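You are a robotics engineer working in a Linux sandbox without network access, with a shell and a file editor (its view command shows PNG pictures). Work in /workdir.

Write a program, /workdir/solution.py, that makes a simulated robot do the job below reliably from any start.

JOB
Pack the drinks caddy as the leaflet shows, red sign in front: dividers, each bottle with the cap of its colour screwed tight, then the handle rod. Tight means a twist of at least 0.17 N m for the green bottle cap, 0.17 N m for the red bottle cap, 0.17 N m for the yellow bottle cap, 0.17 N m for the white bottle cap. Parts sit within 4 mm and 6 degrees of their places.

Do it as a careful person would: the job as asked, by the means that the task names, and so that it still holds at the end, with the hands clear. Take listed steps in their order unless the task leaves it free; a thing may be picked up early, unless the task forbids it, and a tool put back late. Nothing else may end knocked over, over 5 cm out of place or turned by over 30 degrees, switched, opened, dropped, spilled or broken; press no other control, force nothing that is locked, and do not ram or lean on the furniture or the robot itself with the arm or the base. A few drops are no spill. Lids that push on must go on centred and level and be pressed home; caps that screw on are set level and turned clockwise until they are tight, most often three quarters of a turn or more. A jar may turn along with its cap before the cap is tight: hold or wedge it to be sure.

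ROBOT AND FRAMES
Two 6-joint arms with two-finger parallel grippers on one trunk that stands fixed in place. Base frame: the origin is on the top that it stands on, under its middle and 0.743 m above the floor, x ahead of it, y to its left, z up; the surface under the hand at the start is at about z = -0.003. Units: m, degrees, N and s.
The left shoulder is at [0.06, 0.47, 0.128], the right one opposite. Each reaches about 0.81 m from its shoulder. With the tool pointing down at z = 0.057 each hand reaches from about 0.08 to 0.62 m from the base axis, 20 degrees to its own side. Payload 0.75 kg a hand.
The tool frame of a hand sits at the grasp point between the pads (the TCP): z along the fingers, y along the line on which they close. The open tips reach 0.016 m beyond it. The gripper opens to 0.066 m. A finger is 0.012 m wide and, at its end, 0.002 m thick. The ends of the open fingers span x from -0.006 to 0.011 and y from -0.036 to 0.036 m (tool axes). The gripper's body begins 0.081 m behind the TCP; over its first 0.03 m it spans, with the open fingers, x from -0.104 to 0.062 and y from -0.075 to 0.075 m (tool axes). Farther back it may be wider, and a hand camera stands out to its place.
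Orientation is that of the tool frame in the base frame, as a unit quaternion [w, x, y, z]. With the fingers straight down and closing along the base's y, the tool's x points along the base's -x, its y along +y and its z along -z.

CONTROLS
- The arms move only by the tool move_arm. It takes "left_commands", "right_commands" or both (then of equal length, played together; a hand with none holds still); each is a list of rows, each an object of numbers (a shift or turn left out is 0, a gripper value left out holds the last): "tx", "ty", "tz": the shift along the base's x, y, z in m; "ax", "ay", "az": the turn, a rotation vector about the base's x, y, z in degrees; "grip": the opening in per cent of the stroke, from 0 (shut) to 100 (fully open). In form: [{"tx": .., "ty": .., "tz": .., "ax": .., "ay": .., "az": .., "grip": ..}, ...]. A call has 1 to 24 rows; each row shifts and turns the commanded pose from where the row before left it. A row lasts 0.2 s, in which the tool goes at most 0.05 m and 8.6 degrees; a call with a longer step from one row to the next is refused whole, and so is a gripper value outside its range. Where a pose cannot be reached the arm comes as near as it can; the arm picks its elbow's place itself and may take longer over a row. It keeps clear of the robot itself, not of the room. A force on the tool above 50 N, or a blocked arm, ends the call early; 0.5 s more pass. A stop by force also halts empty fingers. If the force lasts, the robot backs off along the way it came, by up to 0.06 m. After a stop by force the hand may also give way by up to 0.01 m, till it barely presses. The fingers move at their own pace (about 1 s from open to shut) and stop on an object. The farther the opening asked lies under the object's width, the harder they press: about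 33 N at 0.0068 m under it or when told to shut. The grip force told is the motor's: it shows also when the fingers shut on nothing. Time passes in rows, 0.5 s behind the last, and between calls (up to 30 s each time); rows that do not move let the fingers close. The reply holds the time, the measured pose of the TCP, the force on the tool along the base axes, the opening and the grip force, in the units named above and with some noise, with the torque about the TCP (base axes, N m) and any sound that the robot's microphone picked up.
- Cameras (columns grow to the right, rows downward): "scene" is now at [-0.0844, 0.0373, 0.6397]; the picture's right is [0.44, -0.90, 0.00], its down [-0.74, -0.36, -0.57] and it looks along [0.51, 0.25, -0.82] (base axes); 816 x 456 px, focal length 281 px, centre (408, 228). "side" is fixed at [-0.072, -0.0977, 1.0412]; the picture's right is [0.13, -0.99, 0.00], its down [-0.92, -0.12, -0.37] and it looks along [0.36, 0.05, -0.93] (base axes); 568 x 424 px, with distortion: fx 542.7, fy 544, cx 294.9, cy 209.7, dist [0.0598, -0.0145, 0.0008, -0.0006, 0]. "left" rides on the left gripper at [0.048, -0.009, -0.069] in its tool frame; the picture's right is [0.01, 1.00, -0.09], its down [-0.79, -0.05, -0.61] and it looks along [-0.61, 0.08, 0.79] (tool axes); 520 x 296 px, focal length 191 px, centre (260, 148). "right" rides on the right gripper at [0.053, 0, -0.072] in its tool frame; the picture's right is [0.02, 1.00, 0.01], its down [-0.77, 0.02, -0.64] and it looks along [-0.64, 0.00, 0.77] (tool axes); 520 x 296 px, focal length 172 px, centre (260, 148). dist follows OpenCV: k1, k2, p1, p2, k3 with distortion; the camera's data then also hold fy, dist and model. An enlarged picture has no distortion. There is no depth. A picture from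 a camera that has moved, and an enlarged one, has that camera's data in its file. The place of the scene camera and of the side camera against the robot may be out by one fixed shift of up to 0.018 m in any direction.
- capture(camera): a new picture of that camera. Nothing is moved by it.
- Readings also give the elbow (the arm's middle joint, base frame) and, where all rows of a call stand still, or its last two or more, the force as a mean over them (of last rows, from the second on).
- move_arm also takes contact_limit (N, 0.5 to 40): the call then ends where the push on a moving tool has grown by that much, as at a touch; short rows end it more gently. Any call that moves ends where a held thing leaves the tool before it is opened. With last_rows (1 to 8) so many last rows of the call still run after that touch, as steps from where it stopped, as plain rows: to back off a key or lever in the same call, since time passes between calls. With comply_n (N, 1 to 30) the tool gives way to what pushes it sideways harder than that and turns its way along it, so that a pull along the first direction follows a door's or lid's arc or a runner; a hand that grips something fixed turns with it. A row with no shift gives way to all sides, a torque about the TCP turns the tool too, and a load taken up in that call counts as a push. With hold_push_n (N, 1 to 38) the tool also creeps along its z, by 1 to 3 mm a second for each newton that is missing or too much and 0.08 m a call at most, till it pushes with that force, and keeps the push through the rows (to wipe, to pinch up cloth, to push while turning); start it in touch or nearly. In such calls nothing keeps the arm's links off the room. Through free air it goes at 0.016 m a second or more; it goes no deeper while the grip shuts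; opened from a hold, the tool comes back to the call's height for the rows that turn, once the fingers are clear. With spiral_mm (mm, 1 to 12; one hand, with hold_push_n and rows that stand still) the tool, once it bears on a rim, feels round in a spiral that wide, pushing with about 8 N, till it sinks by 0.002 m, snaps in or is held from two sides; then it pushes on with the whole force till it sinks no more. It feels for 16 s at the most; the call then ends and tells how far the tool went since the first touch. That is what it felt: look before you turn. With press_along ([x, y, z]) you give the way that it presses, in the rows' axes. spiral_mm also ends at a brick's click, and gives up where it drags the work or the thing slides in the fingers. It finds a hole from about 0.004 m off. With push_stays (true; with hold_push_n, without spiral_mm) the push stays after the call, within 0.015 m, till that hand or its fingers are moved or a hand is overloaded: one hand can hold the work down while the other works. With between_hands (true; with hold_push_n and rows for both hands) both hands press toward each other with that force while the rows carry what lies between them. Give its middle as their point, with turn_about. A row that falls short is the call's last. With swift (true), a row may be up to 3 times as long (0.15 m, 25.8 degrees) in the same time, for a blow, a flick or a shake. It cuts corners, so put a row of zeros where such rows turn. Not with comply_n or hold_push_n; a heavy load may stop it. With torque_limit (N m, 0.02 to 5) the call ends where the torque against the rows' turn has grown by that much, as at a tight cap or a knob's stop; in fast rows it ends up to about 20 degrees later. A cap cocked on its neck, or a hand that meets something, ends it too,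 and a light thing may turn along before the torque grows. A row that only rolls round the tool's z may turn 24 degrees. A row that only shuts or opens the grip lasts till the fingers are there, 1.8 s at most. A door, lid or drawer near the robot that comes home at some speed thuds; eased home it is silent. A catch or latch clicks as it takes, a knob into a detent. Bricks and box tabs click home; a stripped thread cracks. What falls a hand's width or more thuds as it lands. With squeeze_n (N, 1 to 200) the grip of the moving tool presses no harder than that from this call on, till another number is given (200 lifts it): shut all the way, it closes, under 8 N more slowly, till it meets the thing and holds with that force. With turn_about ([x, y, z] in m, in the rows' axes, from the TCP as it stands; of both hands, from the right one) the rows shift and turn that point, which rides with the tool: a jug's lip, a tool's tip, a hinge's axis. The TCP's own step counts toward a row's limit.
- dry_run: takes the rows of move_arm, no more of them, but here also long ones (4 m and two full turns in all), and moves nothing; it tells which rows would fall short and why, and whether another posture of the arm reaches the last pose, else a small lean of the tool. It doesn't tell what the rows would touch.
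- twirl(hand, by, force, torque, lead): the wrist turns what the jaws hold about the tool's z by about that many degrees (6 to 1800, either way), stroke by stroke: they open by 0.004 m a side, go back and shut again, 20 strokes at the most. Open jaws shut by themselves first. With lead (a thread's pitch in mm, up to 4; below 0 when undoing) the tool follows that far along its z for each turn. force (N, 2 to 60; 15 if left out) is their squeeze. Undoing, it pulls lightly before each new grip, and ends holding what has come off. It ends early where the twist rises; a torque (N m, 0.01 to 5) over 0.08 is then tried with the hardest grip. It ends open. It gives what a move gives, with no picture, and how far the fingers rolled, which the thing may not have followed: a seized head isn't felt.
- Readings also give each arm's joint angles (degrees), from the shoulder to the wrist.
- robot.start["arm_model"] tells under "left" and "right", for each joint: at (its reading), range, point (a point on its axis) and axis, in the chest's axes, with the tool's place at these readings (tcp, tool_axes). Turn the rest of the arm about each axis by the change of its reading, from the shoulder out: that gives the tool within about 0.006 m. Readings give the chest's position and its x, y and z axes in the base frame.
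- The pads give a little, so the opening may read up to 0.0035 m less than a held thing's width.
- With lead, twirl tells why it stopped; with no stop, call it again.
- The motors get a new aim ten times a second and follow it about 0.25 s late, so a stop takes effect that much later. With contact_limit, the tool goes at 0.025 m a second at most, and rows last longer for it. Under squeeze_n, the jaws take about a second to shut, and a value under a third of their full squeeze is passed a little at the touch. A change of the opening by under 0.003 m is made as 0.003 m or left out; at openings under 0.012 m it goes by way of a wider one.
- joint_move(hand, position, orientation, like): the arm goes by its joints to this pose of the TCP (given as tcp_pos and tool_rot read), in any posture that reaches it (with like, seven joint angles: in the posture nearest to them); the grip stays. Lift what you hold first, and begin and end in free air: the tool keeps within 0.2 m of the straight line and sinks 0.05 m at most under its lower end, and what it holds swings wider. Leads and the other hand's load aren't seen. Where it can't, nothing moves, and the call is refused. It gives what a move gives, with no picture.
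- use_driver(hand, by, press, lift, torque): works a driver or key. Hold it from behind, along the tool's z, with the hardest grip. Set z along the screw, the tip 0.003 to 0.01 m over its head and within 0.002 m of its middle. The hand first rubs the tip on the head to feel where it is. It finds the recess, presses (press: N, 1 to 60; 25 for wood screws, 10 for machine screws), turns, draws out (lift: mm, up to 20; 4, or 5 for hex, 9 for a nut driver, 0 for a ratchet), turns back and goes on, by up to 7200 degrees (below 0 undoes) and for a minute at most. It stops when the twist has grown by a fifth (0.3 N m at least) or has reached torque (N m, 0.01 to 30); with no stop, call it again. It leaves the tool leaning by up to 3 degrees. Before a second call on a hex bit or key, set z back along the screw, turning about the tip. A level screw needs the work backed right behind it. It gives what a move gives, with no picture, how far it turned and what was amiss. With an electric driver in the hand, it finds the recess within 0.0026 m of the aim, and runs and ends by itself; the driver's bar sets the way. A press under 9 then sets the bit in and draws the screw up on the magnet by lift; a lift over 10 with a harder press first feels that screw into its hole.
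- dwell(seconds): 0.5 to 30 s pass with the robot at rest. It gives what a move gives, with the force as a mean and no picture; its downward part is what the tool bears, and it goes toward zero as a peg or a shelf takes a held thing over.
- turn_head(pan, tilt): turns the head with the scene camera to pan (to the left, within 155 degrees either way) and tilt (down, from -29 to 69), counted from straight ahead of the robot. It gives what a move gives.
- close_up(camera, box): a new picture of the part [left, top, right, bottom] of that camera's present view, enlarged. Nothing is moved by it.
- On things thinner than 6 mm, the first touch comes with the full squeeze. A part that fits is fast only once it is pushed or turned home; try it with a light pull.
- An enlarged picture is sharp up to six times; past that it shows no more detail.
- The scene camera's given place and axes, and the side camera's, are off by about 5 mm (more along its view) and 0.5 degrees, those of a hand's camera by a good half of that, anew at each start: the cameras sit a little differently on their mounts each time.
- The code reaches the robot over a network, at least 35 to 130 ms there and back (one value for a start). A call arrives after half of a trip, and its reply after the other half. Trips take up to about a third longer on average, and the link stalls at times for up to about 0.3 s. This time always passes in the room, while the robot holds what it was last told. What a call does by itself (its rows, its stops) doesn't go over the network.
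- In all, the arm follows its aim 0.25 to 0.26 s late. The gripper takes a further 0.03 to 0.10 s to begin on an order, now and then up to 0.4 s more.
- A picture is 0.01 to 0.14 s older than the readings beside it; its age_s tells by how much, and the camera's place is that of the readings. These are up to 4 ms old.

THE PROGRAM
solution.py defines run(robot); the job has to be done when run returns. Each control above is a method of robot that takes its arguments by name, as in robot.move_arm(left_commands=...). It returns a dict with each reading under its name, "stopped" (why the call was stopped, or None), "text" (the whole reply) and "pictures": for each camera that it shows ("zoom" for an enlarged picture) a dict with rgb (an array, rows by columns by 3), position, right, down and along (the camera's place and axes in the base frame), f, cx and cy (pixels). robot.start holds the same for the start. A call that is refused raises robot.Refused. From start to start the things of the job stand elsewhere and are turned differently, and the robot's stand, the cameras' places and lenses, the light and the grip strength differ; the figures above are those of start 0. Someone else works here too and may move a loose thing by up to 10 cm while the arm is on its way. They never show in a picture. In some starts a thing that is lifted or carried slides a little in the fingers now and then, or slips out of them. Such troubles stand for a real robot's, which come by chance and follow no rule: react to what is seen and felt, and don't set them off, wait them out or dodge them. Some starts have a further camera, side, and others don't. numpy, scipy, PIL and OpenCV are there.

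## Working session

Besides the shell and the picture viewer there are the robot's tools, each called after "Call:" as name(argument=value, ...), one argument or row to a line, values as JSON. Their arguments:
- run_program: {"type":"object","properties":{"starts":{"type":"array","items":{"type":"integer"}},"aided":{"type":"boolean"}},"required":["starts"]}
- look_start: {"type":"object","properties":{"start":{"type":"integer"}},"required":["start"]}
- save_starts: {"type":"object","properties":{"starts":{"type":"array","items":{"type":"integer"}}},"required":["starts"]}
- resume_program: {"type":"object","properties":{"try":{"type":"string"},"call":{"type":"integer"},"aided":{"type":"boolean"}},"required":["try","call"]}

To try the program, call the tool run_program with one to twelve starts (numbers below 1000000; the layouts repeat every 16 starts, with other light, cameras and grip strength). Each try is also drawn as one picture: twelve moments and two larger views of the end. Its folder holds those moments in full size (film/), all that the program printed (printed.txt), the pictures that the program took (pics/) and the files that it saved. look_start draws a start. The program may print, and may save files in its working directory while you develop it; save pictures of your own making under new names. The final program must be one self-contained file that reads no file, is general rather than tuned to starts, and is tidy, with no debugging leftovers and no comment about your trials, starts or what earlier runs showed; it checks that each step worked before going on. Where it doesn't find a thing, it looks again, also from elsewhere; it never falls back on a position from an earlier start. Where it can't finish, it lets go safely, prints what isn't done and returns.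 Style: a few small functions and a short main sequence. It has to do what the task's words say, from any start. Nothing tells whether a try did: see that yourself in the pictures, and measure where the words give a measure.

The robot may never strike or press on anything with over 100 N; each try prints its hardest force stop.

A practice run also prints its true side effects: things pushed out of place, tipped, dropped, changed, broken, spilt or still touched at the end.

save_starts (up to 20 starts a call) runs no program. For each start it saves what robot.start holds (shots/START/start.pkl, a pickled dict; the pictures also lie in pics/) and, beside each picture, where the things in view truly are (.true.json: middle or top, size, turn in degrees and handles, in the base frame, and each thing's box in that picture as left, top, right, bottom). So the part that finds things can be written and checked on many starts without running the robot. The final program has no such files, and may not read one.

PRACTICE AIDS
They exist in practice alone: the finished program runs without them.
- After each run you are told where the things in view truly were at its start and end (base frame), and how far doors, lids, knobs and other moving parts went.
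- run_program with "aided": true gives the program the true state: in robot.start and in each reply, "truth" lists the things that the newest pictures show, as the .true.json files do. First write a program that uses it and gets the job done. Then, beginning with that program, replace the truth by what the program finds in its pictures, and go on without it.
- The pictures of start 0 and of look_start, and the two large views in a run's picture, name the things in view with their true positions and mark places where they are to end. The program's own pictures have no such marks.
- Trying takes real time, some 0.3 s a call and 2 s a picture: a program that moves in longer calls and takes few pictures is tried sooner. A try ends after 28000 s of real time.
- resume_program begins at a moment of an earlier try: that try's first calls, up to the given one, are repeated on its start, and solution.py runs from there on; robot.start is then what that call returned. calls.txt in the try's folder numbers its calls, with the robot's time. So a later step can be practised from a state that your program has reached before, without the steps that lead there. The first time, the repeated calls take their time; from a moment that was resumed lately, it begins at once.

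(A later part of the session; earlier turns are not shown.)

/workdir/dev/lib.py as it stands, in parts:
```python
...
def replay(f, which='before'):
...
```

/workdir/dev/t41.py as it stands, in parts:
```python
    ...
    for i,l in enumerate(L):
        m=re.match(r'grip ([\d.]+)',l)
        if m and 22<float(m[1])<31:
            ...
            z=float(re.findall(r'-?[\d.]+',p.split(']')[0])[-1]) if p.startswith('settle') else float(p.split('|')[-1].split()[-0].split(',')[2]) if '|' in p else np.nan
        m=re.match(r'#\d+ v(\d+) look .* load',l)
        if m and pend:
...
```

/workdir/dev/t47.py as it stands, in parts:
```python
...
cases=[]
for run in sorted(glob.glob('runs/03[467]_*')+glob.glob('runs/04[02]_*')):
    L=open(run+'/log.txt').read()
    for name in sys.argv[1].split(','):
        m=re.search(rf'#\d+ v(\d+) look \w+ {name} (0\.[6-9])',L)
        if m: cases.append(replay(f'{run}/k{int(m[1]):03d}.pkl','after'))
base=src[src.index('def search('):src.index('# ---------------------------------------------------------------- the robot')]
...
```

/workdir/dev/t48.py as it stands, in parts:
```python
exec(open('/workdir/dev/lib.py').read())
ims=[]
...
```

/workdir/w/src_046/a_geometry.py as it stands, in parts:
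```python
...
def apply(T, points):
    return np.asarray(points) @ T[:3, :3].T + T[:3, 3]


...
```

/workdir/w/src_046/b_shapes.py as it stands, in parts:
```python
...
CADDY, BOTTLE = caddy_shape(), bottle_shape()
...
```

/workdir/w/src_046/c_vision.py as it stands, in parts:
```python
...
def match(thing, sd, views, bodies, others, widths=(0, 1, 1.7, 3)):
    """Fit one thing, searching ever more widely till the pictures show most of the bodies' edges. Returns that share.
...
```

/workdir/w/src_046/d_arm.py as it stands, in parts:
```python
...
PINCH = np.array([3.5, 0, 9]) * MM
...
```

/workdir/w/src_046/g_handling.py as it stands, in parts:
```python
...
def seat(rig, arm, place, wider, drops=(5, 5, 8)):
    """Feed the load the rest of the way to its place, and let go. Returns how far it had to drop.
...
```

View /workdir/w/m.png

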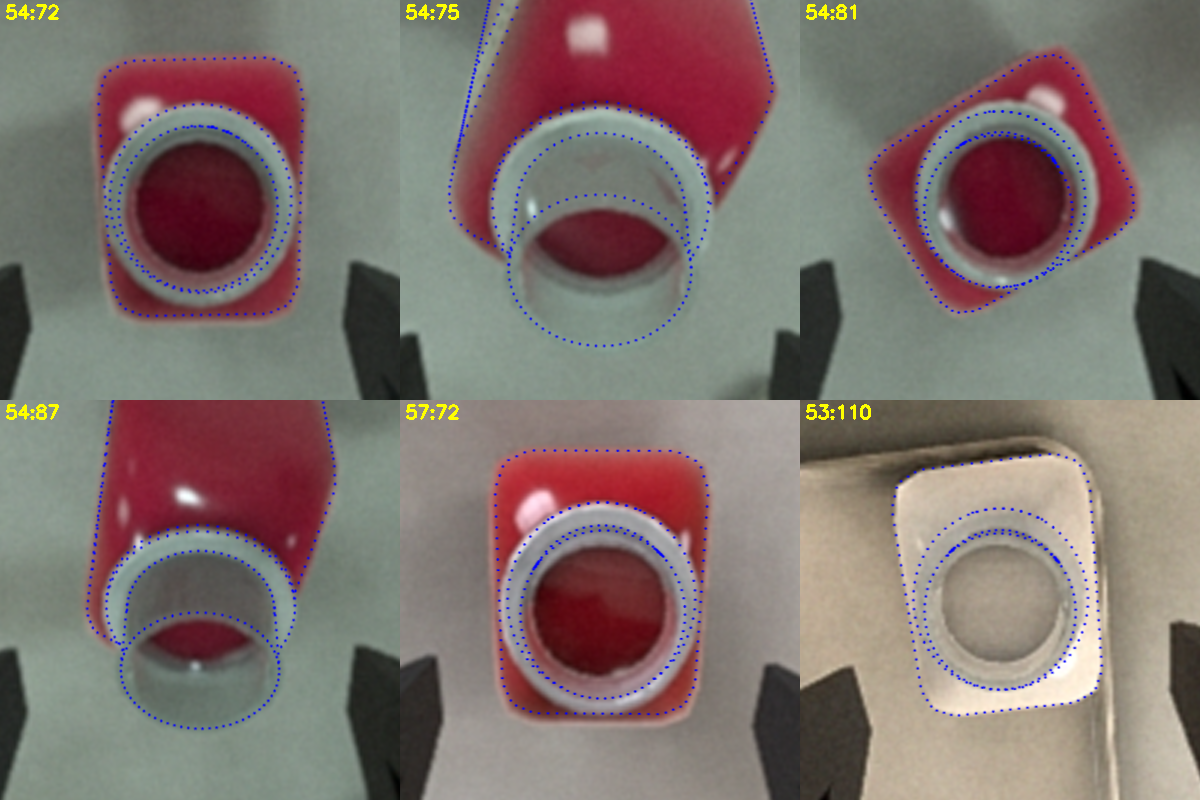

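```bash
cd /workdir && sed -n 1,92p src/b_shapes.py; cat > dev/t49.py <<'EOF'
exec(open('/workdir/dev/lib.py').read())
import re
rows=[]
for run in sorted(glob.glob('runs/03[467]_*')+glob.glob('runs/04[026]_*')):
    L=open(run+'/log.txt').read().splitlines(); pend=None
    for i,l in enumerate(L):
        m=re.match(r'#\d+ v(\d+) look \w+ \w+ bottle',l)
        if m: last=int(m[1])
        m=re.match(r'grip ([\d.]+)',l)
        if m and 22<float(m[1])<28: pend=last
        m=re.match(r'#\d+ v(\d+) look .* load',l)
        if m and pend:
            r0=replay(f'{run}/k{int(m[1]):03d}.pkl','before')[1].load; b=replay(f'{run}/k{int(m[1]):03d}.pkl','after')[1].load
            if b.shape is BOTTLE:
                p0,p1=(apply(inv(x.seat),PINCH)[2]*1000 for x in (r0,b))
                rows.append((np.degrees(np.arctan2(-r0.seat[0,2],-r0.seat[2,2])),p1-p0,p1/b.scale,f'{run}/k{pend:03d}.pkl',b.name))
            pend=None
pickle.dump(rows,open('w/neck.pkl','wb'))
r=np.array([x[:3] for x in rows])
for t in (-45,-30,-15,0,15,30,45):
    s=r[abs(r[:,0]-t)<7.5]
    if len(s): print(t,len(s),'true-believed',np.percentile(s[:,1],[0,10,50,90,100]),'pinch z',np.percentile(s[:,2],[0,10,50,90,100]))
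EOF
python3 dev/t49.py
```

```text
# ---------------------------------------------------------------- shapes (mm, at scale 1)

ROOMY = 45


class Shape:
    """Convex solids and sample points on their edges. Marks add edges but hide nothing.

    It goes into its place along its way, tip first. Aliases are motions after which it looks much the same.
    """

    def __init__(self, solids, marks=(), spacing=2.0, crease=0.8, way=(0, 0, -1), tip=(0, 0, 0), aliases=()):
        self.way, self.tip, self.aliases = np.array(way), tip, aliases
        hulls = [ConvexHull(points) for points in [*solids, *marks]]
        self.planes = [np.unique(h.equations.round(5), axis=0) for h in hulls[:len(solids)]]
        self.corners = np.vstack(solids)
        self.middle, self.radius = (self.corners.min(0) + self.corners.max(0)) / 2, norm(np.ptp(self.corners, axis=0)) / 2
        self.skin = np.vstack([self.surface(h) for h in hulls[:len(solids)]])
        rows = np.vstack([self.edge_rows(h, k, spacing) for k, h in enumerate(hulls)])
        points, n1, n2, owner = rows[:, :3], rows[:, 6:9], rows[:, 9:12], rows[:, 13]
        mark, sharp = owner >= len(solids), (n1 * n2).sum(1) < crease
        a, b, c = (self.inside(points + 0.1 * (i * n1 + j * n2), owner) & ~mark
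                   for i, j in ((1, -1), (-1, 1), (1, 1)))
        concave = sharp & c & (a != b)
        n1[concave & a] *= -1
        n2[concave & b] *= -1
        keep = np.where(mark, sharp, ~(a | b | c) | concave)
        self.points, self.tangents, self.n1, self.n2 = np.split(rows[keep, :12], 4, axis=1)
        self.lengths, self.sharp = rows[keep, 12], sharp[keep]

    @staticmethod
    def edge_rows(hull, owner, spacing):
        rows, normals = [], hull.equations[:, :3]
        for i, neighbours in enumerate(hull.neighbors):
            for j in neighbours[(neighbours > i) & (normals[neighbours] @ normals[i] < 0.9999)]:
                a, b = hull.points[np.intersect1d(hull.simplices[i], hull.simplices[j])]
                n = int(np.ceil(norm(b - a) / spacing))
                rest = np.r_[unit(b - a), normals[i], normals[j], norm(b - a) / n, owner]
                rows += [np.r_[a + (k + 0.5) / n * (b - a), rest] for k in range(n)]
        return np.array(rows)

    @staticmethod
    def surface(hull, spacing=6):
        weights = grid(*[np.linspace(0, 1, int(norm(np.ptp(hull.points, axis=0)) / spacing) + 2)] * 2)
        weights = weights[weights.sum(1) < 1.001]
        points = (np.c_[weights, 1 - weights.sum(1)] @ hull.points[hull.simplices]).reshape(-1, 3)
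        return np.vstack([hull.points, points[np.unique(points // spacing, axis=0, return_index=True)[1]]])

    def distance(self, points):
        """How near the nearest of the points comes; below 0 if one is inside."""
        near = points[((points > self.corners.min(0) - ROOMY) & (points < self.corners.max(0) + ROOMY)).all(1)]
        return min((p[:, :3] @ near.T + p[:, 3:]).max(0).min(initial=ROOMY) for p in self.planes)

    def inside(self, points, owner=-1):
        return np.any([((points @ p[:, :3].T + p[:, 3]).max(1) < 0) & (owner != k)
                       for k, p in enumerate(self.planes)], axis=0)

    def outline(self, eye):
        """The samples on silhouettes, and on creases that face the eye."""
        rays = eye - self.points
        front1, front2 = (rays * self.n1).sum(1) > 0, (rays * self.n2).sum(1) > 0
        return np.flatnonzero((front1 != front2) | (front1 & self.sharp))

    def hides(self, eye, points, margin=-0.15):
        rays = points - eye
        end, hidden = 1 - 0.5 / norm(rays, axis=1), np.zeros(len(points), bool)
        for p in self.planes:
            slope = rays @ p[:, :3].T + 1e-12
            t = -(p[:, :3] @ eye + p[:, 3] - margin) / slope
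            enter, leave = np.where(slope < 0, t, 0).max(1), np.where(slope > 0, t, 1).min(1)
            hidden |= np.maximum(enter, 0) < np.minimum(leave, end)
        return hidden


def circle(radius, n=32):
    a = np.arange(n) * 2 * np.pi / n
    return radius * np.c_[np.cos(a), np.sin(a)]


def prism(outline, axis, *levels):
    return np.vstack([np.insert(np.array(outline, float), axis, v, axis=1) for v in levels])


def rounded(a, b, c):
    corner = np.array([(a, b - c), (a - 0.3 * c, b - 0.3 * c), (a - c, b)])
    return np.vstack([corner * signs for signs in grid((-1, 1), (-1, 1))])


FLOOR, RIB_TOP, WALL_TOP, POST_X, HOLE_Z, CADDY_TOP = 8.0, 53.4, 55.2, 65.0, 179.0, 195.7
DIVIDER_TOP, NECK_TOP, ROD_END = 66.0, 124.0, 83.5


-30 3 true-believed [-4.95 -3.51  2.26  4.7   5.32] pinch z [117.82 119.27 125.11 129.65 130.78]
-15 42 true-believed [-5.54 -1.03  0.46  2.52  7.61] pinch z [117.34 119.11 121.22 124.2  129.02]
0 1 true-believed [1. 1. 1. 1. 1.] pinch z [121.53 121.53 121.53 121.53 121.53]
15 70 true-believed [-2.5  -1.11  0.47  1.83  5.14] pinch z [117.51 118.86 120.56 123.29 125.94]
30 23 true-believed [-1.37 -0.94  0.36  1.35  5.25] pinch z [118.86 119.49 121.31 124.74 129.28]
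```

```bash
cd /workdir && ls && wc -l src/* && cat dev/build.sh && cat src/g_handling.py
```

```text
__pycache__
dev
pics
runs
shots
solution.py
src
start0
w
  111 src/a_geometry.py
  194 src/b_shapes.py
  234 src/c_vision.py
  217 src/d_arm.py
  177 src/e_finding.py
   98 src/f_planning.py
  304 src/g_handling.py
  349 src/h_job.py
 1684 total
#!/bin/bash
# build.sh [experiment [checkpoint file]]
cd /workdir
if [ -z "$1" ]; then cat src/*.py > solution.py; else cat src/*.py dev/hook.py dev/$1.py > solution.py; fi
if [ -n "$2" ]; then echo "CP = '$(cat $2)'" >> solution.py; echo "FROM = ${3:-$(basename $2 .txt | cut -c4-)}" >> solution.py; fi
python3 -m py_compile solution.py
# ---------------------------------------------------------------- handling

CADDY_SPOT = pose((0.185, -0.04, 0), rot(0, 0, -90))
SEATED = [2, 2, 1.2, 0.3, 0.3, 3]
SLIDING, ROCKING = [2, 2, 0, 0, 0, 1.2], [2, 2, 0.7, 0.6, 0.6, 1.2]


def play(load):
    """Standard deviations of a load's pose in the fingers. A divider lies flat on the pads; a bottle in its cell stays upright."""
    if load.shape not in (LONG, SHORT) or abs(load.seat[1, 1]) < 0.5:
        return [1, 0.5, 1, 0.2, 0.2, 1] if load.height else [1.5, 0.5, 1.5, 1.5, 3, 1]
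    turn = np.degrees(np.cross(load.seat[:3, 1], (0, np.sign(load.seat[1, 1]), 0)))
    load.seat = pose(PINCH, rot(turn)) @ pose(-PINCH) @ load.seat
    return [1.5, 0.3, 1.5, 0.3, 3, 0.3]


def look(rig, arm, target, margin=25, witness=False):
    """Correct the poses of an arm, its load and a target by its camera, and by the other arm's as a witness.

    A witness that has stood still also tells how the caddy has moved. Returns the share of each part's edges seen.
    """
    arms = [other for other in rig.arms if witness and other is not arm and other.wide_open()] + [arm]
    points = np.vstack([part.bounds(margin) for part in rig.known() if target.rides(part) or part is arm.load])
    views, known = [rig.view(points, a) for a in arms], rig.known()
    scene, held = ([part for part in known if part.rides(arm) == flag] for flag in (False, True))
    if target.rides(rig.caddy) and target in scene and margin < 50:
        scene = [part for part in scene if part.rides(rig.caddy)]
    free = {a: a.doubt() for a in arms}
    for a, view in zip(arms, views):
        if free[a][0] < 1 and witness and rig.caddy in scene:
            free[rig.caddy] = ROCKING if rig.rod.carrier else SLIDING
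            match(rig.caddy, free[rig.caddy], [view], scene, known, (0, 2, 5, 12))
        else:
            free[a] = np.maximum(free[a], 0.35)
            match(a, free[a], [view], scene, known, (0, 2, 4) if free[a][0] < 2 else (1, 1.5, 2.2, 3, 4))
        a.seen = a.read
    if held:
        free[arm.load] = play(arm.load)
        match(arm.load, free[arm.load], views, held, known, (0, 1, 2, 4))
        resolve(views, arm.load, known)
    if target in scene and target is not rig.caddy:
        free[target] = freedom(target, 3, 2, 7 if target.fallen() else 20 if target.shape is BOTTLE else 3)
        if target.carrier and target.height:
            free[target] = SEATED
            target.stand(target.height)
        match(target, free[target], views, [part for part in scene if part.rides(target)], known, (1, 2))
        resolve(views, target, known)
    shares = fit(views, scene + held, free, known, (2, 1.3, 1))
    return {**shares, target: 0} if not target.carrier and wrong_colour(rig, views[-1], target) else shares


def forget(rig, part, disproved):
    """A part that is loose has to be found anew."""
    if not any(other.carrier for other in rig.known() if other.rides(part)):
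        part.known = False
        part.disproved += [part.T[:3, 3]] * bool(disproved)


def behold(rig, arm, part, margin, witness=False):
    """Look at a part. If the pictures do not show what is expected, nothing is learnt from them."""
    before = {thing: thing.T for thing in [*rig.arms, *rig.known()]}
    shares = look(rig, arm, part, margin, witness)
    overall = max(shares["all"], (shares["all"] + shares[part]) / 2)
    due = 1.2 if part.shape is ROD and not part.carrier else 0.65
    if min(overall / 0.85, shares[part] / due, shares[arm.load or part] / 0.5) < rig.clarity * 0.97 ** min(rig.retries, 4):
        for thing, T in before.items():
            thing.T = T
        if not arm.load:
            forget(rig, part, shares[part] < 0.2)
        raise Trouble(f"the {part.name} is not as expected")


def lookout(rig, arm):
    """A pose at the side from which an arm's camera watches the caddy. The posts hide its back row from the front."""
    at = np.array([0.32 if rig.behind else 0.05, 0.285 * arm.side, 0.23])
    x, y, _ = (rig.caddy.T if rig.caddy.known else CADDY_SPOT)[:3, 3] - at
    return pose(at, rot(0, 0, np.degrees(np.arctan2(y, x))) @ rot(0, -15, 0) @ DOWN)


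def park(rig, arm):
    """Take an arm to its lookout, and open its fingers wide if they are empty."""
    if arm.bracing:
        return
    if norm(gap(arm.T, lookout(rig, arm))[0]) > 0.04:
        travel(rig, arm, lookout(rig, arm))
    if not arm.wide_open() and not arm.load:
        arm.grip(STROKE)


def gauge(rig):
    """The head cannot tell size from distance: scale the parts about it till the fingertips look their true size.

    Then shift it and them to where the arms' readings put them.
    """
    eye, ratios = rig.head.T[:3, 3], []
    for arm in rig.arms:
        rig.clarity = min(rig.clarity, look(rig, arm, rig.caddy, 120)[rig.caddy] + 0.02)
        tips = Body("fingertips", fingertip_shape(STROKE), arm.T)
        view = rig.view(tips.bounds(15))
        view.hands = []
        share = match(tips, [4, 4, 4, 0.2, 0.2, 0.2], [view], [tips], (), (1, 2))
        if share > 0.35:
            ratios.append(norm(tips.T[:3, 3] - eye) / norm(arm.T[:3, 3] - eye))
    ratio = np.clip(np.mean(ratios or 1), 0.96, 1.04)
    for thing in [*rig.arms, *rig.known()]:
        thing.T = nudged(thing.T, (ratio - 1) * (thing.T[:3, 3] - eye))
    for part in rig.known():
        part.scale *= ratio
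    drift = np.mean([arm.error[0] for arm in rig.arms], axis=0)
    for thing in [rig.head, *rig.arms, *rig.known()]:
        thing.T = nudged(thing.T, -drift)
    rig.table = rig.caddy.T[2, 3]


def survey(rig, needed):
    """Find the parts whose places are not known: by the head camera, and then by each hand's from above."""
    for least in (0.5, 0.38):
        if len(rig.known()) < len(rig.parts):
            for arm in rig.arms:
                park(rig, arm)
            for points in (IN_SIGHT, CLOSE_BY)[:1 + bool(rig.retries)]:
                find_missing(rig, rig.view(points), least)
        for arm, x, y, yaw in ((rig.right, 0.36, -0.19, 55), (rig.left, 0.28, 0.3, -85)):
            if not all(part.known for part in needed) and rig.caddy.known and not arm.load:
                travel(rig, arm, pose((x, y, 0.26), rot(0, 0, yaw) @ DOWN))
                look(rig, arm, rig.caddy, 400)
                view = rig.view(grid((0.12, 0.55), (y + 0.05, y - 0.25 * arm.side), (0, 0.12)), arm)
                find_missing(rig, view, least - 0.05)
                park(rig, arm)
        if all(part.known for part in needed):
            return
        for part in needed:
            part.disproved.clear()
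    raise Trouble("cannot find: " + ", ".join(part.name for part in needed if not part.known))


def reach_round(rig, arms, part, grasps, goals, opening):
    """Bring open fingers round a part, so that it can go to one of the goals. Returns arm, grasp and goal."""
    for back, margin in [(0.07, 80)] + 3 * [(0.03, 35)]:
        merit, arm, hold, goal = choose(rig, arms, part, grasps, goals, opening - 4)
        if merit < 0:
            forget(rig, part, rig.retries)
            raise Trouble(f"there is no way to take the {part.name}")
        arms = [arm]
        if part.carrier not in rig.arms:
            park(rig, rig.left if arm is rig.right else rig.right)
        if abs(arm.opening - opening) > 3:
            arm.grip(opening)
        travel(rig, arm, along(part.T @ hold, -back))
        behold(rig, arm, part, margin, witness=bool(part.carrier))
        if norm(np.r_[arm.miss(along(part.T @ hold, -0.03))]) < 13:
            break
    if arm.feed(part.T @ hold, (part.T @ hold)[:3, 2], 6, 11):
        arm.settle(part.T @ hold, 1.7)
    if norm(arm.miss(part.T @ hold)[0]) > 6:
        arm.failures.append(part.T @ hold)
        raise Trouble(f"the fingers do not get round the {part.name}")
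    return arm, hold, goal


def clasp(arm, part, widths):
    """Shut the fingers, and check that they stop at one of the part's widths."""
    arm.grip(0)
    if not any(max(width - 4, 1) < arm.opening < width + 2.5 for width in np.ravel(widths) * part.scale):
        arm.failures.append(arm.T)
        raise Trouble(f"the fingers missed the {part.name}")


def pick(rig, arms, part, grasps, goals, widths, spare=18):
    """Take hold of a part, unless it is held. Returns the arm and the goal that suits its grasp."""
    if part.carrier in arms:
        arm = part.carrier
        return arm, max(goals, key=lambda goal: min(ease(rig, arm, holding(arm, goal), arm.opening, part), 0.3)
                        - 0.001 * norm(gap(part.T, goal.T)[1]))
    arm, hold, goal = reach_round(rig, arms, part, grasps, goals, min(np.max(widths) * part.scale + spare, STROKE))
    clasp(arm, part, widths)
    arm.load, arm.origin = part, Placed(part.seat, part.carrier)
    part.ride(arm)
    part.seat[1, 3] -= apply(part.seat @ hold, PINCH)[1]
    return arm, goal


def held_width(rig, part):
    return part.carrier.opening if part.carrier in rig.arms else 0


def lift(rig, arm):
    """Raise the load clear of what it stood on or in."""
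    inside = arm.load.distance(rig.caddy) < 10
    height = rig.table + (0.11 if inside else 0.05) - arm.load.bounds()[:, 2].min()
    if height > 0:
        arm.reach(raised(arm.T, height), 0.012)


def release(arm, carrier=None, wider=10):
    """Let go of the load and draw the fingers back."""
    if arm.load:
        arm.load.ride(carrier)
    arm.load = None
    arm.grip(arm.opening + wider)
    arm.reach(along(arm.T, -0.045), 0.012)


def holding(arm, place, short=0):
    """The tool pose that holds the load at a place, or so many mm short of it."""
    return place.T @ pose(-short * MM * arm.load.shape.way) @ inv(arm.load.seat)


def set_down(rig, arm, place):
    travel(rig, arm, raised(holding(arm, place), 0.025))
    arm.feed(raised(holding(arm, place), -0.02))
    release(arm, place.carrier)


def bring(rig, arm, place, short):
    """Carry the load to so many mm short of a place. Where that is narrow, it goes in by eye from the roomiest side."""
    def room(aside):
        T = nudged(holding(arm, place, short), aside)
        return min(*clearances(rig, T, arm.opening, arm.load), 26, 100 * arm.slack(T))

    distances = np.arange(10) * 0.01
    way = min(prism(circle(1, 16), 2, 0, 0.6), key=lambda way: sum(1 / max(room(d * way), 0.5) for d in distances))
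    far = max(distances, key=lambda d: room(d * way) - 40 * d)
    travel(rig, arm, nudged(holding(arm, place, short), far * way))
    for distance in np.linspace(far, 0, int(np.ceil(far / 0.035)) + 1)[1:]:
        behold(rig, arm, rig.caddy, 10, witness=True)
        arm.feed(nudged(holding(arm, place, short), distance * way), -unit(way), 8, 15)


def shortfall(arm, place):
    """How far the load still has to go along its way to a place (mm), and that way."""
    way = place.T[:3, :3] @ arm.load.shape.way
    return arm.miss(holding(arm, place))[0] @ way, way


def advance(rig, arm, place, *stages):
    """Feed the load by eye to each of some distances short of a place (mm). False if something blocks it."""
    target = next((part for part in reversed(rig.known()) if place.rides(part)), rig.caddy)
    for short in stages:
        distance, way = shortfall(arm, place)
        if distance > short + 2 or short == stages[-1]:
            behold(rig, arm, target, 10, witness=True)
            if arm.opening < 1:
                raise Trouble(f"the {arm.load.name} has slipped out")
            if not arm.feed(holding(arm, place, short), way, limit=4 if way[2] < -0.5 else 14):
                return False
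    return True


def goes_in(rig, arm, place, *stages):
    """Advance, and see whether the load has got there or has pushed the caddy along."""
    free = advance(rig, arm, place, *stages)
    behold(rig, arm, rig.caddy, 10, witness=True)
    return shortfall(arm, place)[0] < stages[-1] + 4 * free


def withdraw(arm, place, short):
    arm.feed(holding(arm, place, short), -shortfall(arm, place)[1], 8, 20)


def enter(rig, arm, mouth, depth=9, asides=(0, 0, 0, 0)):
    """Feed the load so deep into a mouth. Where it meets the rim, draw it back and try again a little aside (mm)."""
    for aside in asides:
        if goes_in(rig, arm, Placed(pose((0, aside * MM, 0)), mouth), 15, 5, -depth):
            return
        withdraw(arm, mouth, 20)
    raise Trouble(f"the {arm.load.name} does not go in")


def seat(rig, arm, place, wider, drops=(5, 5, 8)):
    """Feed the load the rest of the way to its place, and let go. Returns how far it had to drop.

    Where it binds, draw it back a little and try again.
    """
    part = arm.load
    for drop in drops:
        arm.feed(holding(arm, place, 0.5), step=6, limit=6)
        behold(rig, arm, place.carrier, 10, witness=True)
        distance, _ = shortfall(arm, place)
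        if distance < drop:
            release(arm, place.carrier, wider)
            part.aliases = ()
            part.stand(place.seat[2, 3])
            return distance
        withdraw(arm, place, distance + 4)
    raise Trouble(f"the {part.name} is stuck")


def align(rig, arm, place):
    """Hold the load at a place, as exactly as the cameras can tell."""
    for _ in range(4):
        arm.settle(holding(arm, place), 0.6)
        behold(rig, arm, rig.caddy, 10, witness=True)
        if norm(arm.miss(holding(arm, place))[0][:2]) < 1.4:
            break


def offset(rig, arm, part, place):
    """How far a part is seen to be from a place: sideways and upward in mm, and turned in degrees."""
    behold(rig, arm, part, 30, witness=True)
    shift = gap(place.T, part.T)[0] / MM
    return np.array([norm(shift[:2]), shift[2], abs(wrap(heading(part.T) - heading(place.T), 180))])
```

```bash
cd /workdir && cat src/h_job.py
```

```text
# ---------------------------------------------------------------- the job

CELLS = {"green": (-30.5, -26.3), "red": (30.5, -26.3), "yellow": (-30.5, 26.3), "white": (30.5, 26.3)}
FREE_SPOTS = ((0.3, -0.25), (0.06, 0.15))
OFFER = pose((0.29, 0.12, 0.16), rot(45, 0, 0))
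BOTTLE_WIDTHS, NECK_WIDTH = (40, 50), 26
CAP_WIDTH, CAP_LOOSE, CAP_HOME = 35.0, 115.5, 109.0
SNUG, TIGHT, UNWEDGE = 0.14, 0.32, 11
STUCK = [pose((0, 0, z * MM)) for z in range(9, 30, 5)]


def in_caddy(rig, point, yaw=0):
    return Placed(rig.caddy.at(point, rot(0, 0, yaw)), rig.caddy)


def above(place, height, yaw=0):
    return Placed(nudged(place.seat, (0, 0, height), (0, 0, yaw)), place.carrier)


def cell(rig, bottle, yaw=0):
    return in_caddy(rig, (*CELLS[bottle.name.split()[0]], FLOOR), yaw)


def prepare(rig):
    for arm in rig.arms:
        rig.calibrate(arm)
        arm.move(raised(arm.T, 0.04))
        park(rig, arm)
    rig.aim_head(8, 56)
    survey(rig, [rig.caddy])
    gauge(rig)
    with suppress(Trouble):
        survey(rig, rig.parts.values())
    rig.back = max(part.T[0, 3] for part in rig.known()) + 0.05


def astray(caddy, distance, angle):
    shift, turn = gap(caddy.T, CADDY_SPOT)
    return bool(caddy.carrier) or norm(shift[:2]) > distance * MM or norm(turn) > angle


def turn_to_front(rig, caddy):
    """Stand the caddy where both arms reach it, with its sign to the robot. With bottles in it, it is slid."""
    if not astray(caddy, 10, 3):
        return
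    spot, height = Placed(raised(CADDY_SPOT, rig.table)), 40 * (len(rig.packed()) < 4)
    grasps = [(grasp(caddy, (x, 0, HOLE_Z - 11), azimuth, 0), 0) for x in (-POST_X, POST_X) for azimuth in (-90, 90)]
    arms = sorted((arm for arm in rig.arms if arm.load in (None, caddy)), key=lambda arm: -choose(rig, [arm], caddy, grasps, [spot], 23)[0])
    arm, _ = pick(rig, arms, caddy, grasps, [spot], 9)
    for axes in ((0, 0, 1), (1, 1, 1)):
        arm.reach(nudged(arm.T, gap(caddy.T, raised(spot.T, height * MM))[0] * axes), 0.012)
    arm.move(holding(arm, spot, height))
    advance(rig, arm, spot, 15, -6)
    release(arm, wider=26)
    caddy.T = spot.T
    park(rig, arm)
    find_caddy(rig)
    face_sign(rig.view(caddy.bounds(60)), caddy)
    if astray(caddy, 15, 5):
        raise Trouble("the caddy does not face the front")


def hand_over(rig, divider, grasps, places):
    """The left hand takes a fallen divider between its slot and one end, and holds its top edge out to the right hand."""
    giver, end, slot = rig.left, divider.shape.corners[:, 0].max(), 39 if divider.shape is LONG else 17
    holds = [(grasp(divider, (e * (end + 3) / 2, 0, slot), azimuth, tilt) @ pose((0, 0, -4 * MM)), 0)
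             for e in (-1, 1) for azimuth in (-90, 90) for tilt in (-90, 90)]
    _, offer = pick(rig, [giver], divider, holds, [Placed(OFFER @ pose(R=rot(0, 0, yaw))) for yaw in (0, 180)], end - 3, 6)
    lift(rig, giver)
    travel(rig, giver, holding(giver, offer))
    look(rig, giver, rig.caddy, 80, witness=True)
    side = np.sign(divider.local(giver.T[:3, 3])[0])
    pick(rig, [rig.right], divider, [(hold, bonus) for hold, bonus in grasps
                                     if side * apply(hold, PINCH)[0] < -0.015 and side * hold[0, 2] > -0.3], places, 5, 13)
    giver.load, rig.right.origin = None, free_spots(rig)[0]
    release(giver, wider=4)
    park(rig, giver)


def insert_divider(rig, divider):
    """The long divider only just fits between the posts: it comes in at an angle and is turned there."""
    long = divider.shape is LONG
    places = [in_caddy(rig, (0, 0, FLOOR + 24 * long), yaw + 90 * (not long)) for yaw in (0, 180)]
    grasps = [(grasp(divider, (x, 0, DIVIDER_TOP - 9), azimuth, tilt), -(0.003 if long else 0.01) * abs(x) - 0.002 * abs(tilt))
              for x in (-30, -24, -18, -13, 13, 18, 24, 30) for azimuth in (0, 180) for tilt in range(-36, 37, 4)]
    if divider.fallen() and (held_width(rig, divider) > 20 if divider.carrier else choose(rig, rig.arms, divider, grasps, places, 19)[0] < 0.2):
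        hand_over(rig, divider, grasps, places)
    arm, place = pick(rig, rig.arms, divider, grasps, places, 5)
    lift(rig, arm)
    mouth = above(place, RIB_TOP * divider.scale * MM - place.seat[2, 3])
    turns = {e: [holding(arm, above(mouth, 0, yaw * e), 40) for yaw in (45, 30, 15)] for e in (-1, 1)}
    side = max(turns, key=lambda e: min(*clearances(rig, turns[e][0], 5, divider), *(50 * arm.slack(T) for T in turns[e])))
    bring(rig, arm, above(mouth, 0, 45 * side * long), 44)
    for yaw, short in ((30, 38), (21, 32), (12, 26), (3, 21)) if long else ():
        advance(rig, arm, above(mouth, 0, yaw * side), short)
    enter(rig, arm, mouth, asides=(0, 0, 0.7, -0.7, 0, 1.3, -1.3, 0))
    if seat(rig, arm, place, 10, (4, 6, 8) if long else (4, 36, 40)) > 8:
        divider.aliases = STUCK
    divider.height = place.seat[2, 3] = FLOOR * divider.scale * MM
    divider.T = place.T
    if any(offset(rig, arm, divider, place) > (4, 4, 5)):
        raise Trouble(f"the {divider.name} is not down in its slots")


def free_spots(rig, posture=np.eye(4)):
    return [Placed(pose((*spot, rig.table), rot(0, 0, yaw)) @ posture) for spot in FREE_SPOTS for yaw in range(0, 360, 30)]


def put_aside(rig, bottle, grasps, spots, widths):
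    arm, spot = pick(rig, rig.arms[::-1], bottle, grasps, spots, widths)
    lift(rig, arm)
    set_down(rig, arm, spot)
    bottle.T = spot.T


def stand_up(rig, bottle):
    """Stand a fallen bottle up. If its neck points the wrong way for that, it is first laid down neck outward."""
    grasps = [(grasp(bottle, (0, 0, 68), azimuth, side * tilt), 0)
              for azimuth in range(0, 360, 90) for side in (-1, 1) for tilt in range(45, 121, 6)]
    if not bottle.carrier and choose(rig, rig.arms, bottle, grasps, free_spots(rig), STROKE - 4)[0] < 0.3:
        corners = bottle.bounds()
        lying = nudged(bottle.T, -np.r_[corners.mean(0)[:2], corners[:, 2].min()])
        outward = [spot for spot in free_spots(rig, lying) if spot.T[1, 2] * np.sign(spot.T[1, 3]) > 0.7]
        put_aside(rig, bottle, grasps, outward, BOTTLE_WIDTHS)
    put_aside(rig, bottle, grasps, free_spots(rig), BOTTLE_WIDTHS)


def insert_bottle(rig, bottle):
    """A bottle is taken by its neck, clear of the collar. If the wrist cannot turn it to fit its cell, it is stood aside first."""
    places = [cell(rig, bottle, yaw) for yaw in (0, 180)]
    grasps = [(grasp(bottle, (0, 0, 122 + 0.07 * abs(tilt)), azimuth, tilt), -0.004 * abs(tilt))
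              for azimuth in range(0, 360, 15) for tilt in (-45, -30, -15, 0, 15, 30)]
    if bottle.fallen() or held_width(rig, bottle) > NECK_WIDTH + 6:
        stand_up(rig, bottle)
    if not bottle.carrier and choose(rig, [rig.right], bottle, grasps, places, 40)[0] < 0.5:
        put_aside(rig, bottle, grasps, free_spots(rig), NECK_WIDTH)
    arm, place = pick(rig, rig.arms[::-1], bottle, grasps, places, NECK_WIDTH)
    recheck(rig, BOTTLE)
    lift(rig, arm)
    mouth = above(place, DIVIDER_TOP * bottle.scale * MM)
    bring(rig, arm, mouth, 30)
    enter(rig, arm, mouth)
    seat(rig, arm, place, 8)
    if any(offset(rig, arm, bottle, place) > (8, 6, 20)):
        raise Trouble(f"the {bottle.name} is not down in its cell")


def set_on(rig, cap):
    bottle = rig.parts[cap.name.replace("cap", "bottle")]
    places = [Placed(bottle.at((0, 0, CAP_LOOSE), rot(0, 0, yaw)), bottle) for yaw in range(0, 360, 15)]
    grasps = [(grasp(cap, (0, 0, 13), azimuth, tilt), -0.006 * abs(tilt))
              for azimuth in range(0, 360, 30) for tilt in (-30, -15, 0, 15, 30)]
    arm, place = pick(rig, rig.arms, cap, grasps, places, CAP_WIDTH)
    lift(rig, arm)
    bring(rig, arm, place, 44)
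    enter(rig, arm, above(place, (NECK_TOP - CAP_LOOSE) * cap.scale * MM), 4.5)
    seat(rig, arm, place, 8, (4, 4, 5))
    if any(offset(rig, arm, cap, place) > (6, 7, 90)):
        raise Trouble(f"the {cap.name} does not sit on its bottle")


def twist_grasps(bottle):
    """Grasps of a bottle by its cap, in the middle of the turn that the caddy's post leaves to the hand."""
    azimuth = -30 * np.sign(bottle.seat[0, 3] * bottle.seat[1, 3]) - heading(bottle.seat)
    return [(grasp(bottle, (0, 0, CAP_HOME + 16), azimuth + half, 0) @ pose((1.5 * MM, 0, 0)), 0) for half in (0, 180)]


def stroke(arm, cap, twists):
    """Turn a cap clockwise by 40 degrees at most, noting the twists, and let go. Returns whether it is tight.

    A twist that lasts once the fingers are open comes from something that the hand has met.
    Under a tight cap the bottle has wedged itself in its cell, and is turned back.
    """
    turned, tight, opening = 0, False, CAP_WIDTH * cap.scale + 7
    clasp(arm, cap, CAP_WIDTH)
    while turned < 40 and not tight:
        step = min(2.5 if max(twists[-4:]) > SNUG or max(twists[-16:]) > 1.5 * SNUG else 10, 40 - turned)
        twists.append(arm.roll(step))
        turned += step
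        tight = twists[-1] > TIGHT - 0.03 and np.mean([arm.roll(0) for _ in range(3)]) > TIGHT
    arm.grip(opening)
    if tight and arm.roll(0) < TIGHT / 2:
        clasp(arm, cap, CAP_WIDTH)
        if arm.roll(-UNWEDGE) > -SNUG:
            return True
        turned -= UNWEDGE
        arm.grip(opening)
    arm.roll(-turned)
    return False


@contextmanager
def braced(rig):
    """The left hand holds the caddy by a post. It comes in level, with its wrist bent up, to leave room above."""
    arm, caddy = rig.left, rig.caddy
    hold = grasp(caddy, (-POST_X - 2.5, 0, 92), 0, -80)
    gate = raised(along(caddy.T @ hold, -0.09), 0.04)
    for other in rig.arms:
        park(rig, other)
    try:
        arm.swing(gate, -55)
        reach_round(rig, [arm], caddy, [(hold, 0)], [caddy], 48)
        clasp(arm, caddy, 31)
        arm.bracing = True
        yield
    finally:
        arm.bracing = False
        release(arm)
        arm.reach(gate)
        arm.swing(lookout(rig, arm), 80)
        park(rig, arm)


def screw_tight(rig, cap):
    """Stroke by stroke, the hand is kept upright and eased over the middle of the cell."""
    arm, bottle, twists = rig.right, cap.carrier, [0]
    with braced(rig):
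        _, hold, _ = reach_round(rig, [arm], bottle, twist_grasps(bottle), [bottle], CAP_WIDTH * cap.scale + 9)
        to_middle = gap(bottle.T, cell(rig, bottle).T)[0] * (1, 1, 0)
        arm.roll(-20)
        for n in range(32):
            arm.settle(nudged(bottle.T @ hold, capped(to_middle, 0.4 * n * MM), (0, 0, 20)), 1.5)
            if stroke(arm, cap, twists):
                break
            cap.stand(max(cap.height - 0.33 * MM, CAP_HOME * cap.scale * MM))
        else:
            raise Trouble(f"the {cap.name} does not get tight")
        release(arm, wider=12)
        bottle.T, cap.seat[:2, 3] = nudged(bottle.T, to_middle), 0
        behold(rig, arm, bottle, 35)


def straighten(rig, bottle):
    """Lift a bottle just off the floor to the middle of its cell. If it lands aside, the next aim makes up for that."""
    arm, place, aim = rig.right, cell(rig, bottle, 180 * round(heading(bottle.seat) / 180)), np.zeros(2)
    for n, tolerance in enumerate((2, 2.2, 2.5, 2.8, 3.2)):
        if all(offset(rig, arm, bottle, place) < (tolerance, 6, 1.5 * tolerance)):
            return
        aim += capped(0.5 * (place.seat - bottle.seat)[:2, 3], 1.5 * MM * bool(n))
        pick(rig, [arm], bottle, twist_grasps(bottle), [bottle], CAP_WIDTH, 12)
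        try:
            align(rig, arm, Placed(nudged(place.seat, (*aim, (arm.origin.seat - place.seat)[2, 3] + 3 * MM)), rig.caddy))
        finally:
            release(arm, rig.caddy, 12)
    raise Trouble(f"the {bottle.name} stands askew")


def rod_grasps(rod, x):
    return [(grasp(rod, (x, 0, 1), 0, tilt), -0.01 * abs(tilt + 10)) for tilt in range(-30, 21, 10)]


def ring_mouth(rig, x):
    return in_caddy(rig, (x - 4.5 - ROD_END, 0, HOLE_Z))


def hang_in_ring(rig, rod):
    """Feed the rod through the left ring till it balances there."""
    mouth, place, grasps = ring_mouth(rig, -POST_X), in_caddy(rig, (-POST_X, 0, HOLE_Z)), rod_grasps(rod, -24)
    if not rod.carrier:
        roll = np.degrees(np.arcsin(rod.T[2, 1]))
        rod.T = max((rod.T @ pose(R=rot(-roll, 0, 0) @ rot(0, 0, yaw)) for yaw in (0, 180)),
                    key=lambda T: sum(ease(rig, rig.left, T @ hold, 28, rod) for hold, _ in grasps))
    arm, _ = pick(rig, [rig.left], rod, grasps, [place], 14)
    lift(rig, arm)
    bring(rig, arm, mouth, 40)
    try:
        enter(rig, arm, mouth)
        if not all(goes_in(rig, arm, place, short) for short in (62, 42, 21, 0)):
            raise Trouble("the rod sticks in its ring")
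    except Trouble:
        withdraw(arm, mouth, 30)
        raise
    release(arm, rig.caddy)


def insert_rod(rig, rod):
    """Once the rod hangs in one ring, it is taken between the posts and fed through the other."""
    if rod.carrier is not rig.caddy:
        hang_in_ring(rig, rod)
    mouth, place = ring_mouth(rig, POST_X), in_caddy(rig, (0, 0, HOLE_Z - 1))
    arm, _ = pick(rig, rig.arms, rod, rod_grasps(rod, 33), [place], 14)
    try:
        advance(rig, arm, mouth, 28)
        enter(rig, arm, mouth)
        align(rig, arm, place)
    finally:
        release(arm, rig.caddy)
    if offset(rig, arm, rod, place)[0] > 2.5:
        raise Trouble("the rod is not centred")


STEPS = [(turn_to_front, "caddy"), (insert_divider, "long divider"), (insert_divider, "short divider"),
         *((step, f"{colour} {kind}") for step, kind in ((insert_bottle, "bottle"), (set_on, "cap"),
                                                         (screw_tight, "cap"), (straighten, "bottle")) for colour in CELLS),
         (insert_rod, "rod")]


def recover(rig):
    """Draw the hands back, with what they still hold, and find the caddy again."""
    for arm in rig.arms:
        if arm.load and arm.opening < 1:
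            arm.load.known = False
            release(arm)
        if arm.load:
            arm.reach(raised(arm.T, 0.02))
        elif not arm.wide_open():
            release(arm, wider=6)
            park(rig, arm)
    if rig.caddy.known and not rig.caddy.carrier:
        find_caddy(rig)


def attempt(rig, step, part, tries=8):
    rig.behind = CELLS.get(part.name.split()[0], (0, 0))[1] > 0 and step is not screw_tight
    for rig.retries in range(tries):
        try:
            if rig.retries:
                recover(rig)
            survey(rig, [rig.caddy, part])
            if astray(rig.caddy, 25, 10) and rig.rod.carrier is not rig.caddy:
                turn_to_front(rig, rig.caddy)
            return step(rig, part)
        except (Trouble, rig.robot.Refused) as trouble:
            print(f"Trouble: {trouble}.")
    raise Trouble(f"giving up on the {part.name}")


def clear_hands(rig):
    """Put back what is still held, and take both hands aside."""
    for arm in rig.arms:
        with suppress(Trouble, rig.robot.Refused):
            if arm.load:
                set_down(rig, arm, arm.origin)
            elif not arm.wide_open():
                release(arm, wider=6)
            park(rig, arm)


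def run(robot):
    rig, steps = Rig(robot), list(STEPS)
    try:
        prepare(rig)
        while steps:
            step, name = steps[0]
            attempt(rig, step, rig.parts[name])
            del steps[0]
    except (Trouble, robot.Refused) as trouble:
        print(f"Stopped: {trouble}. Not done:", ", ".join(f"{step.__name__.replace('_', ' ')} ({name})" for step, name in steps))
    clear_hands(rig)
```

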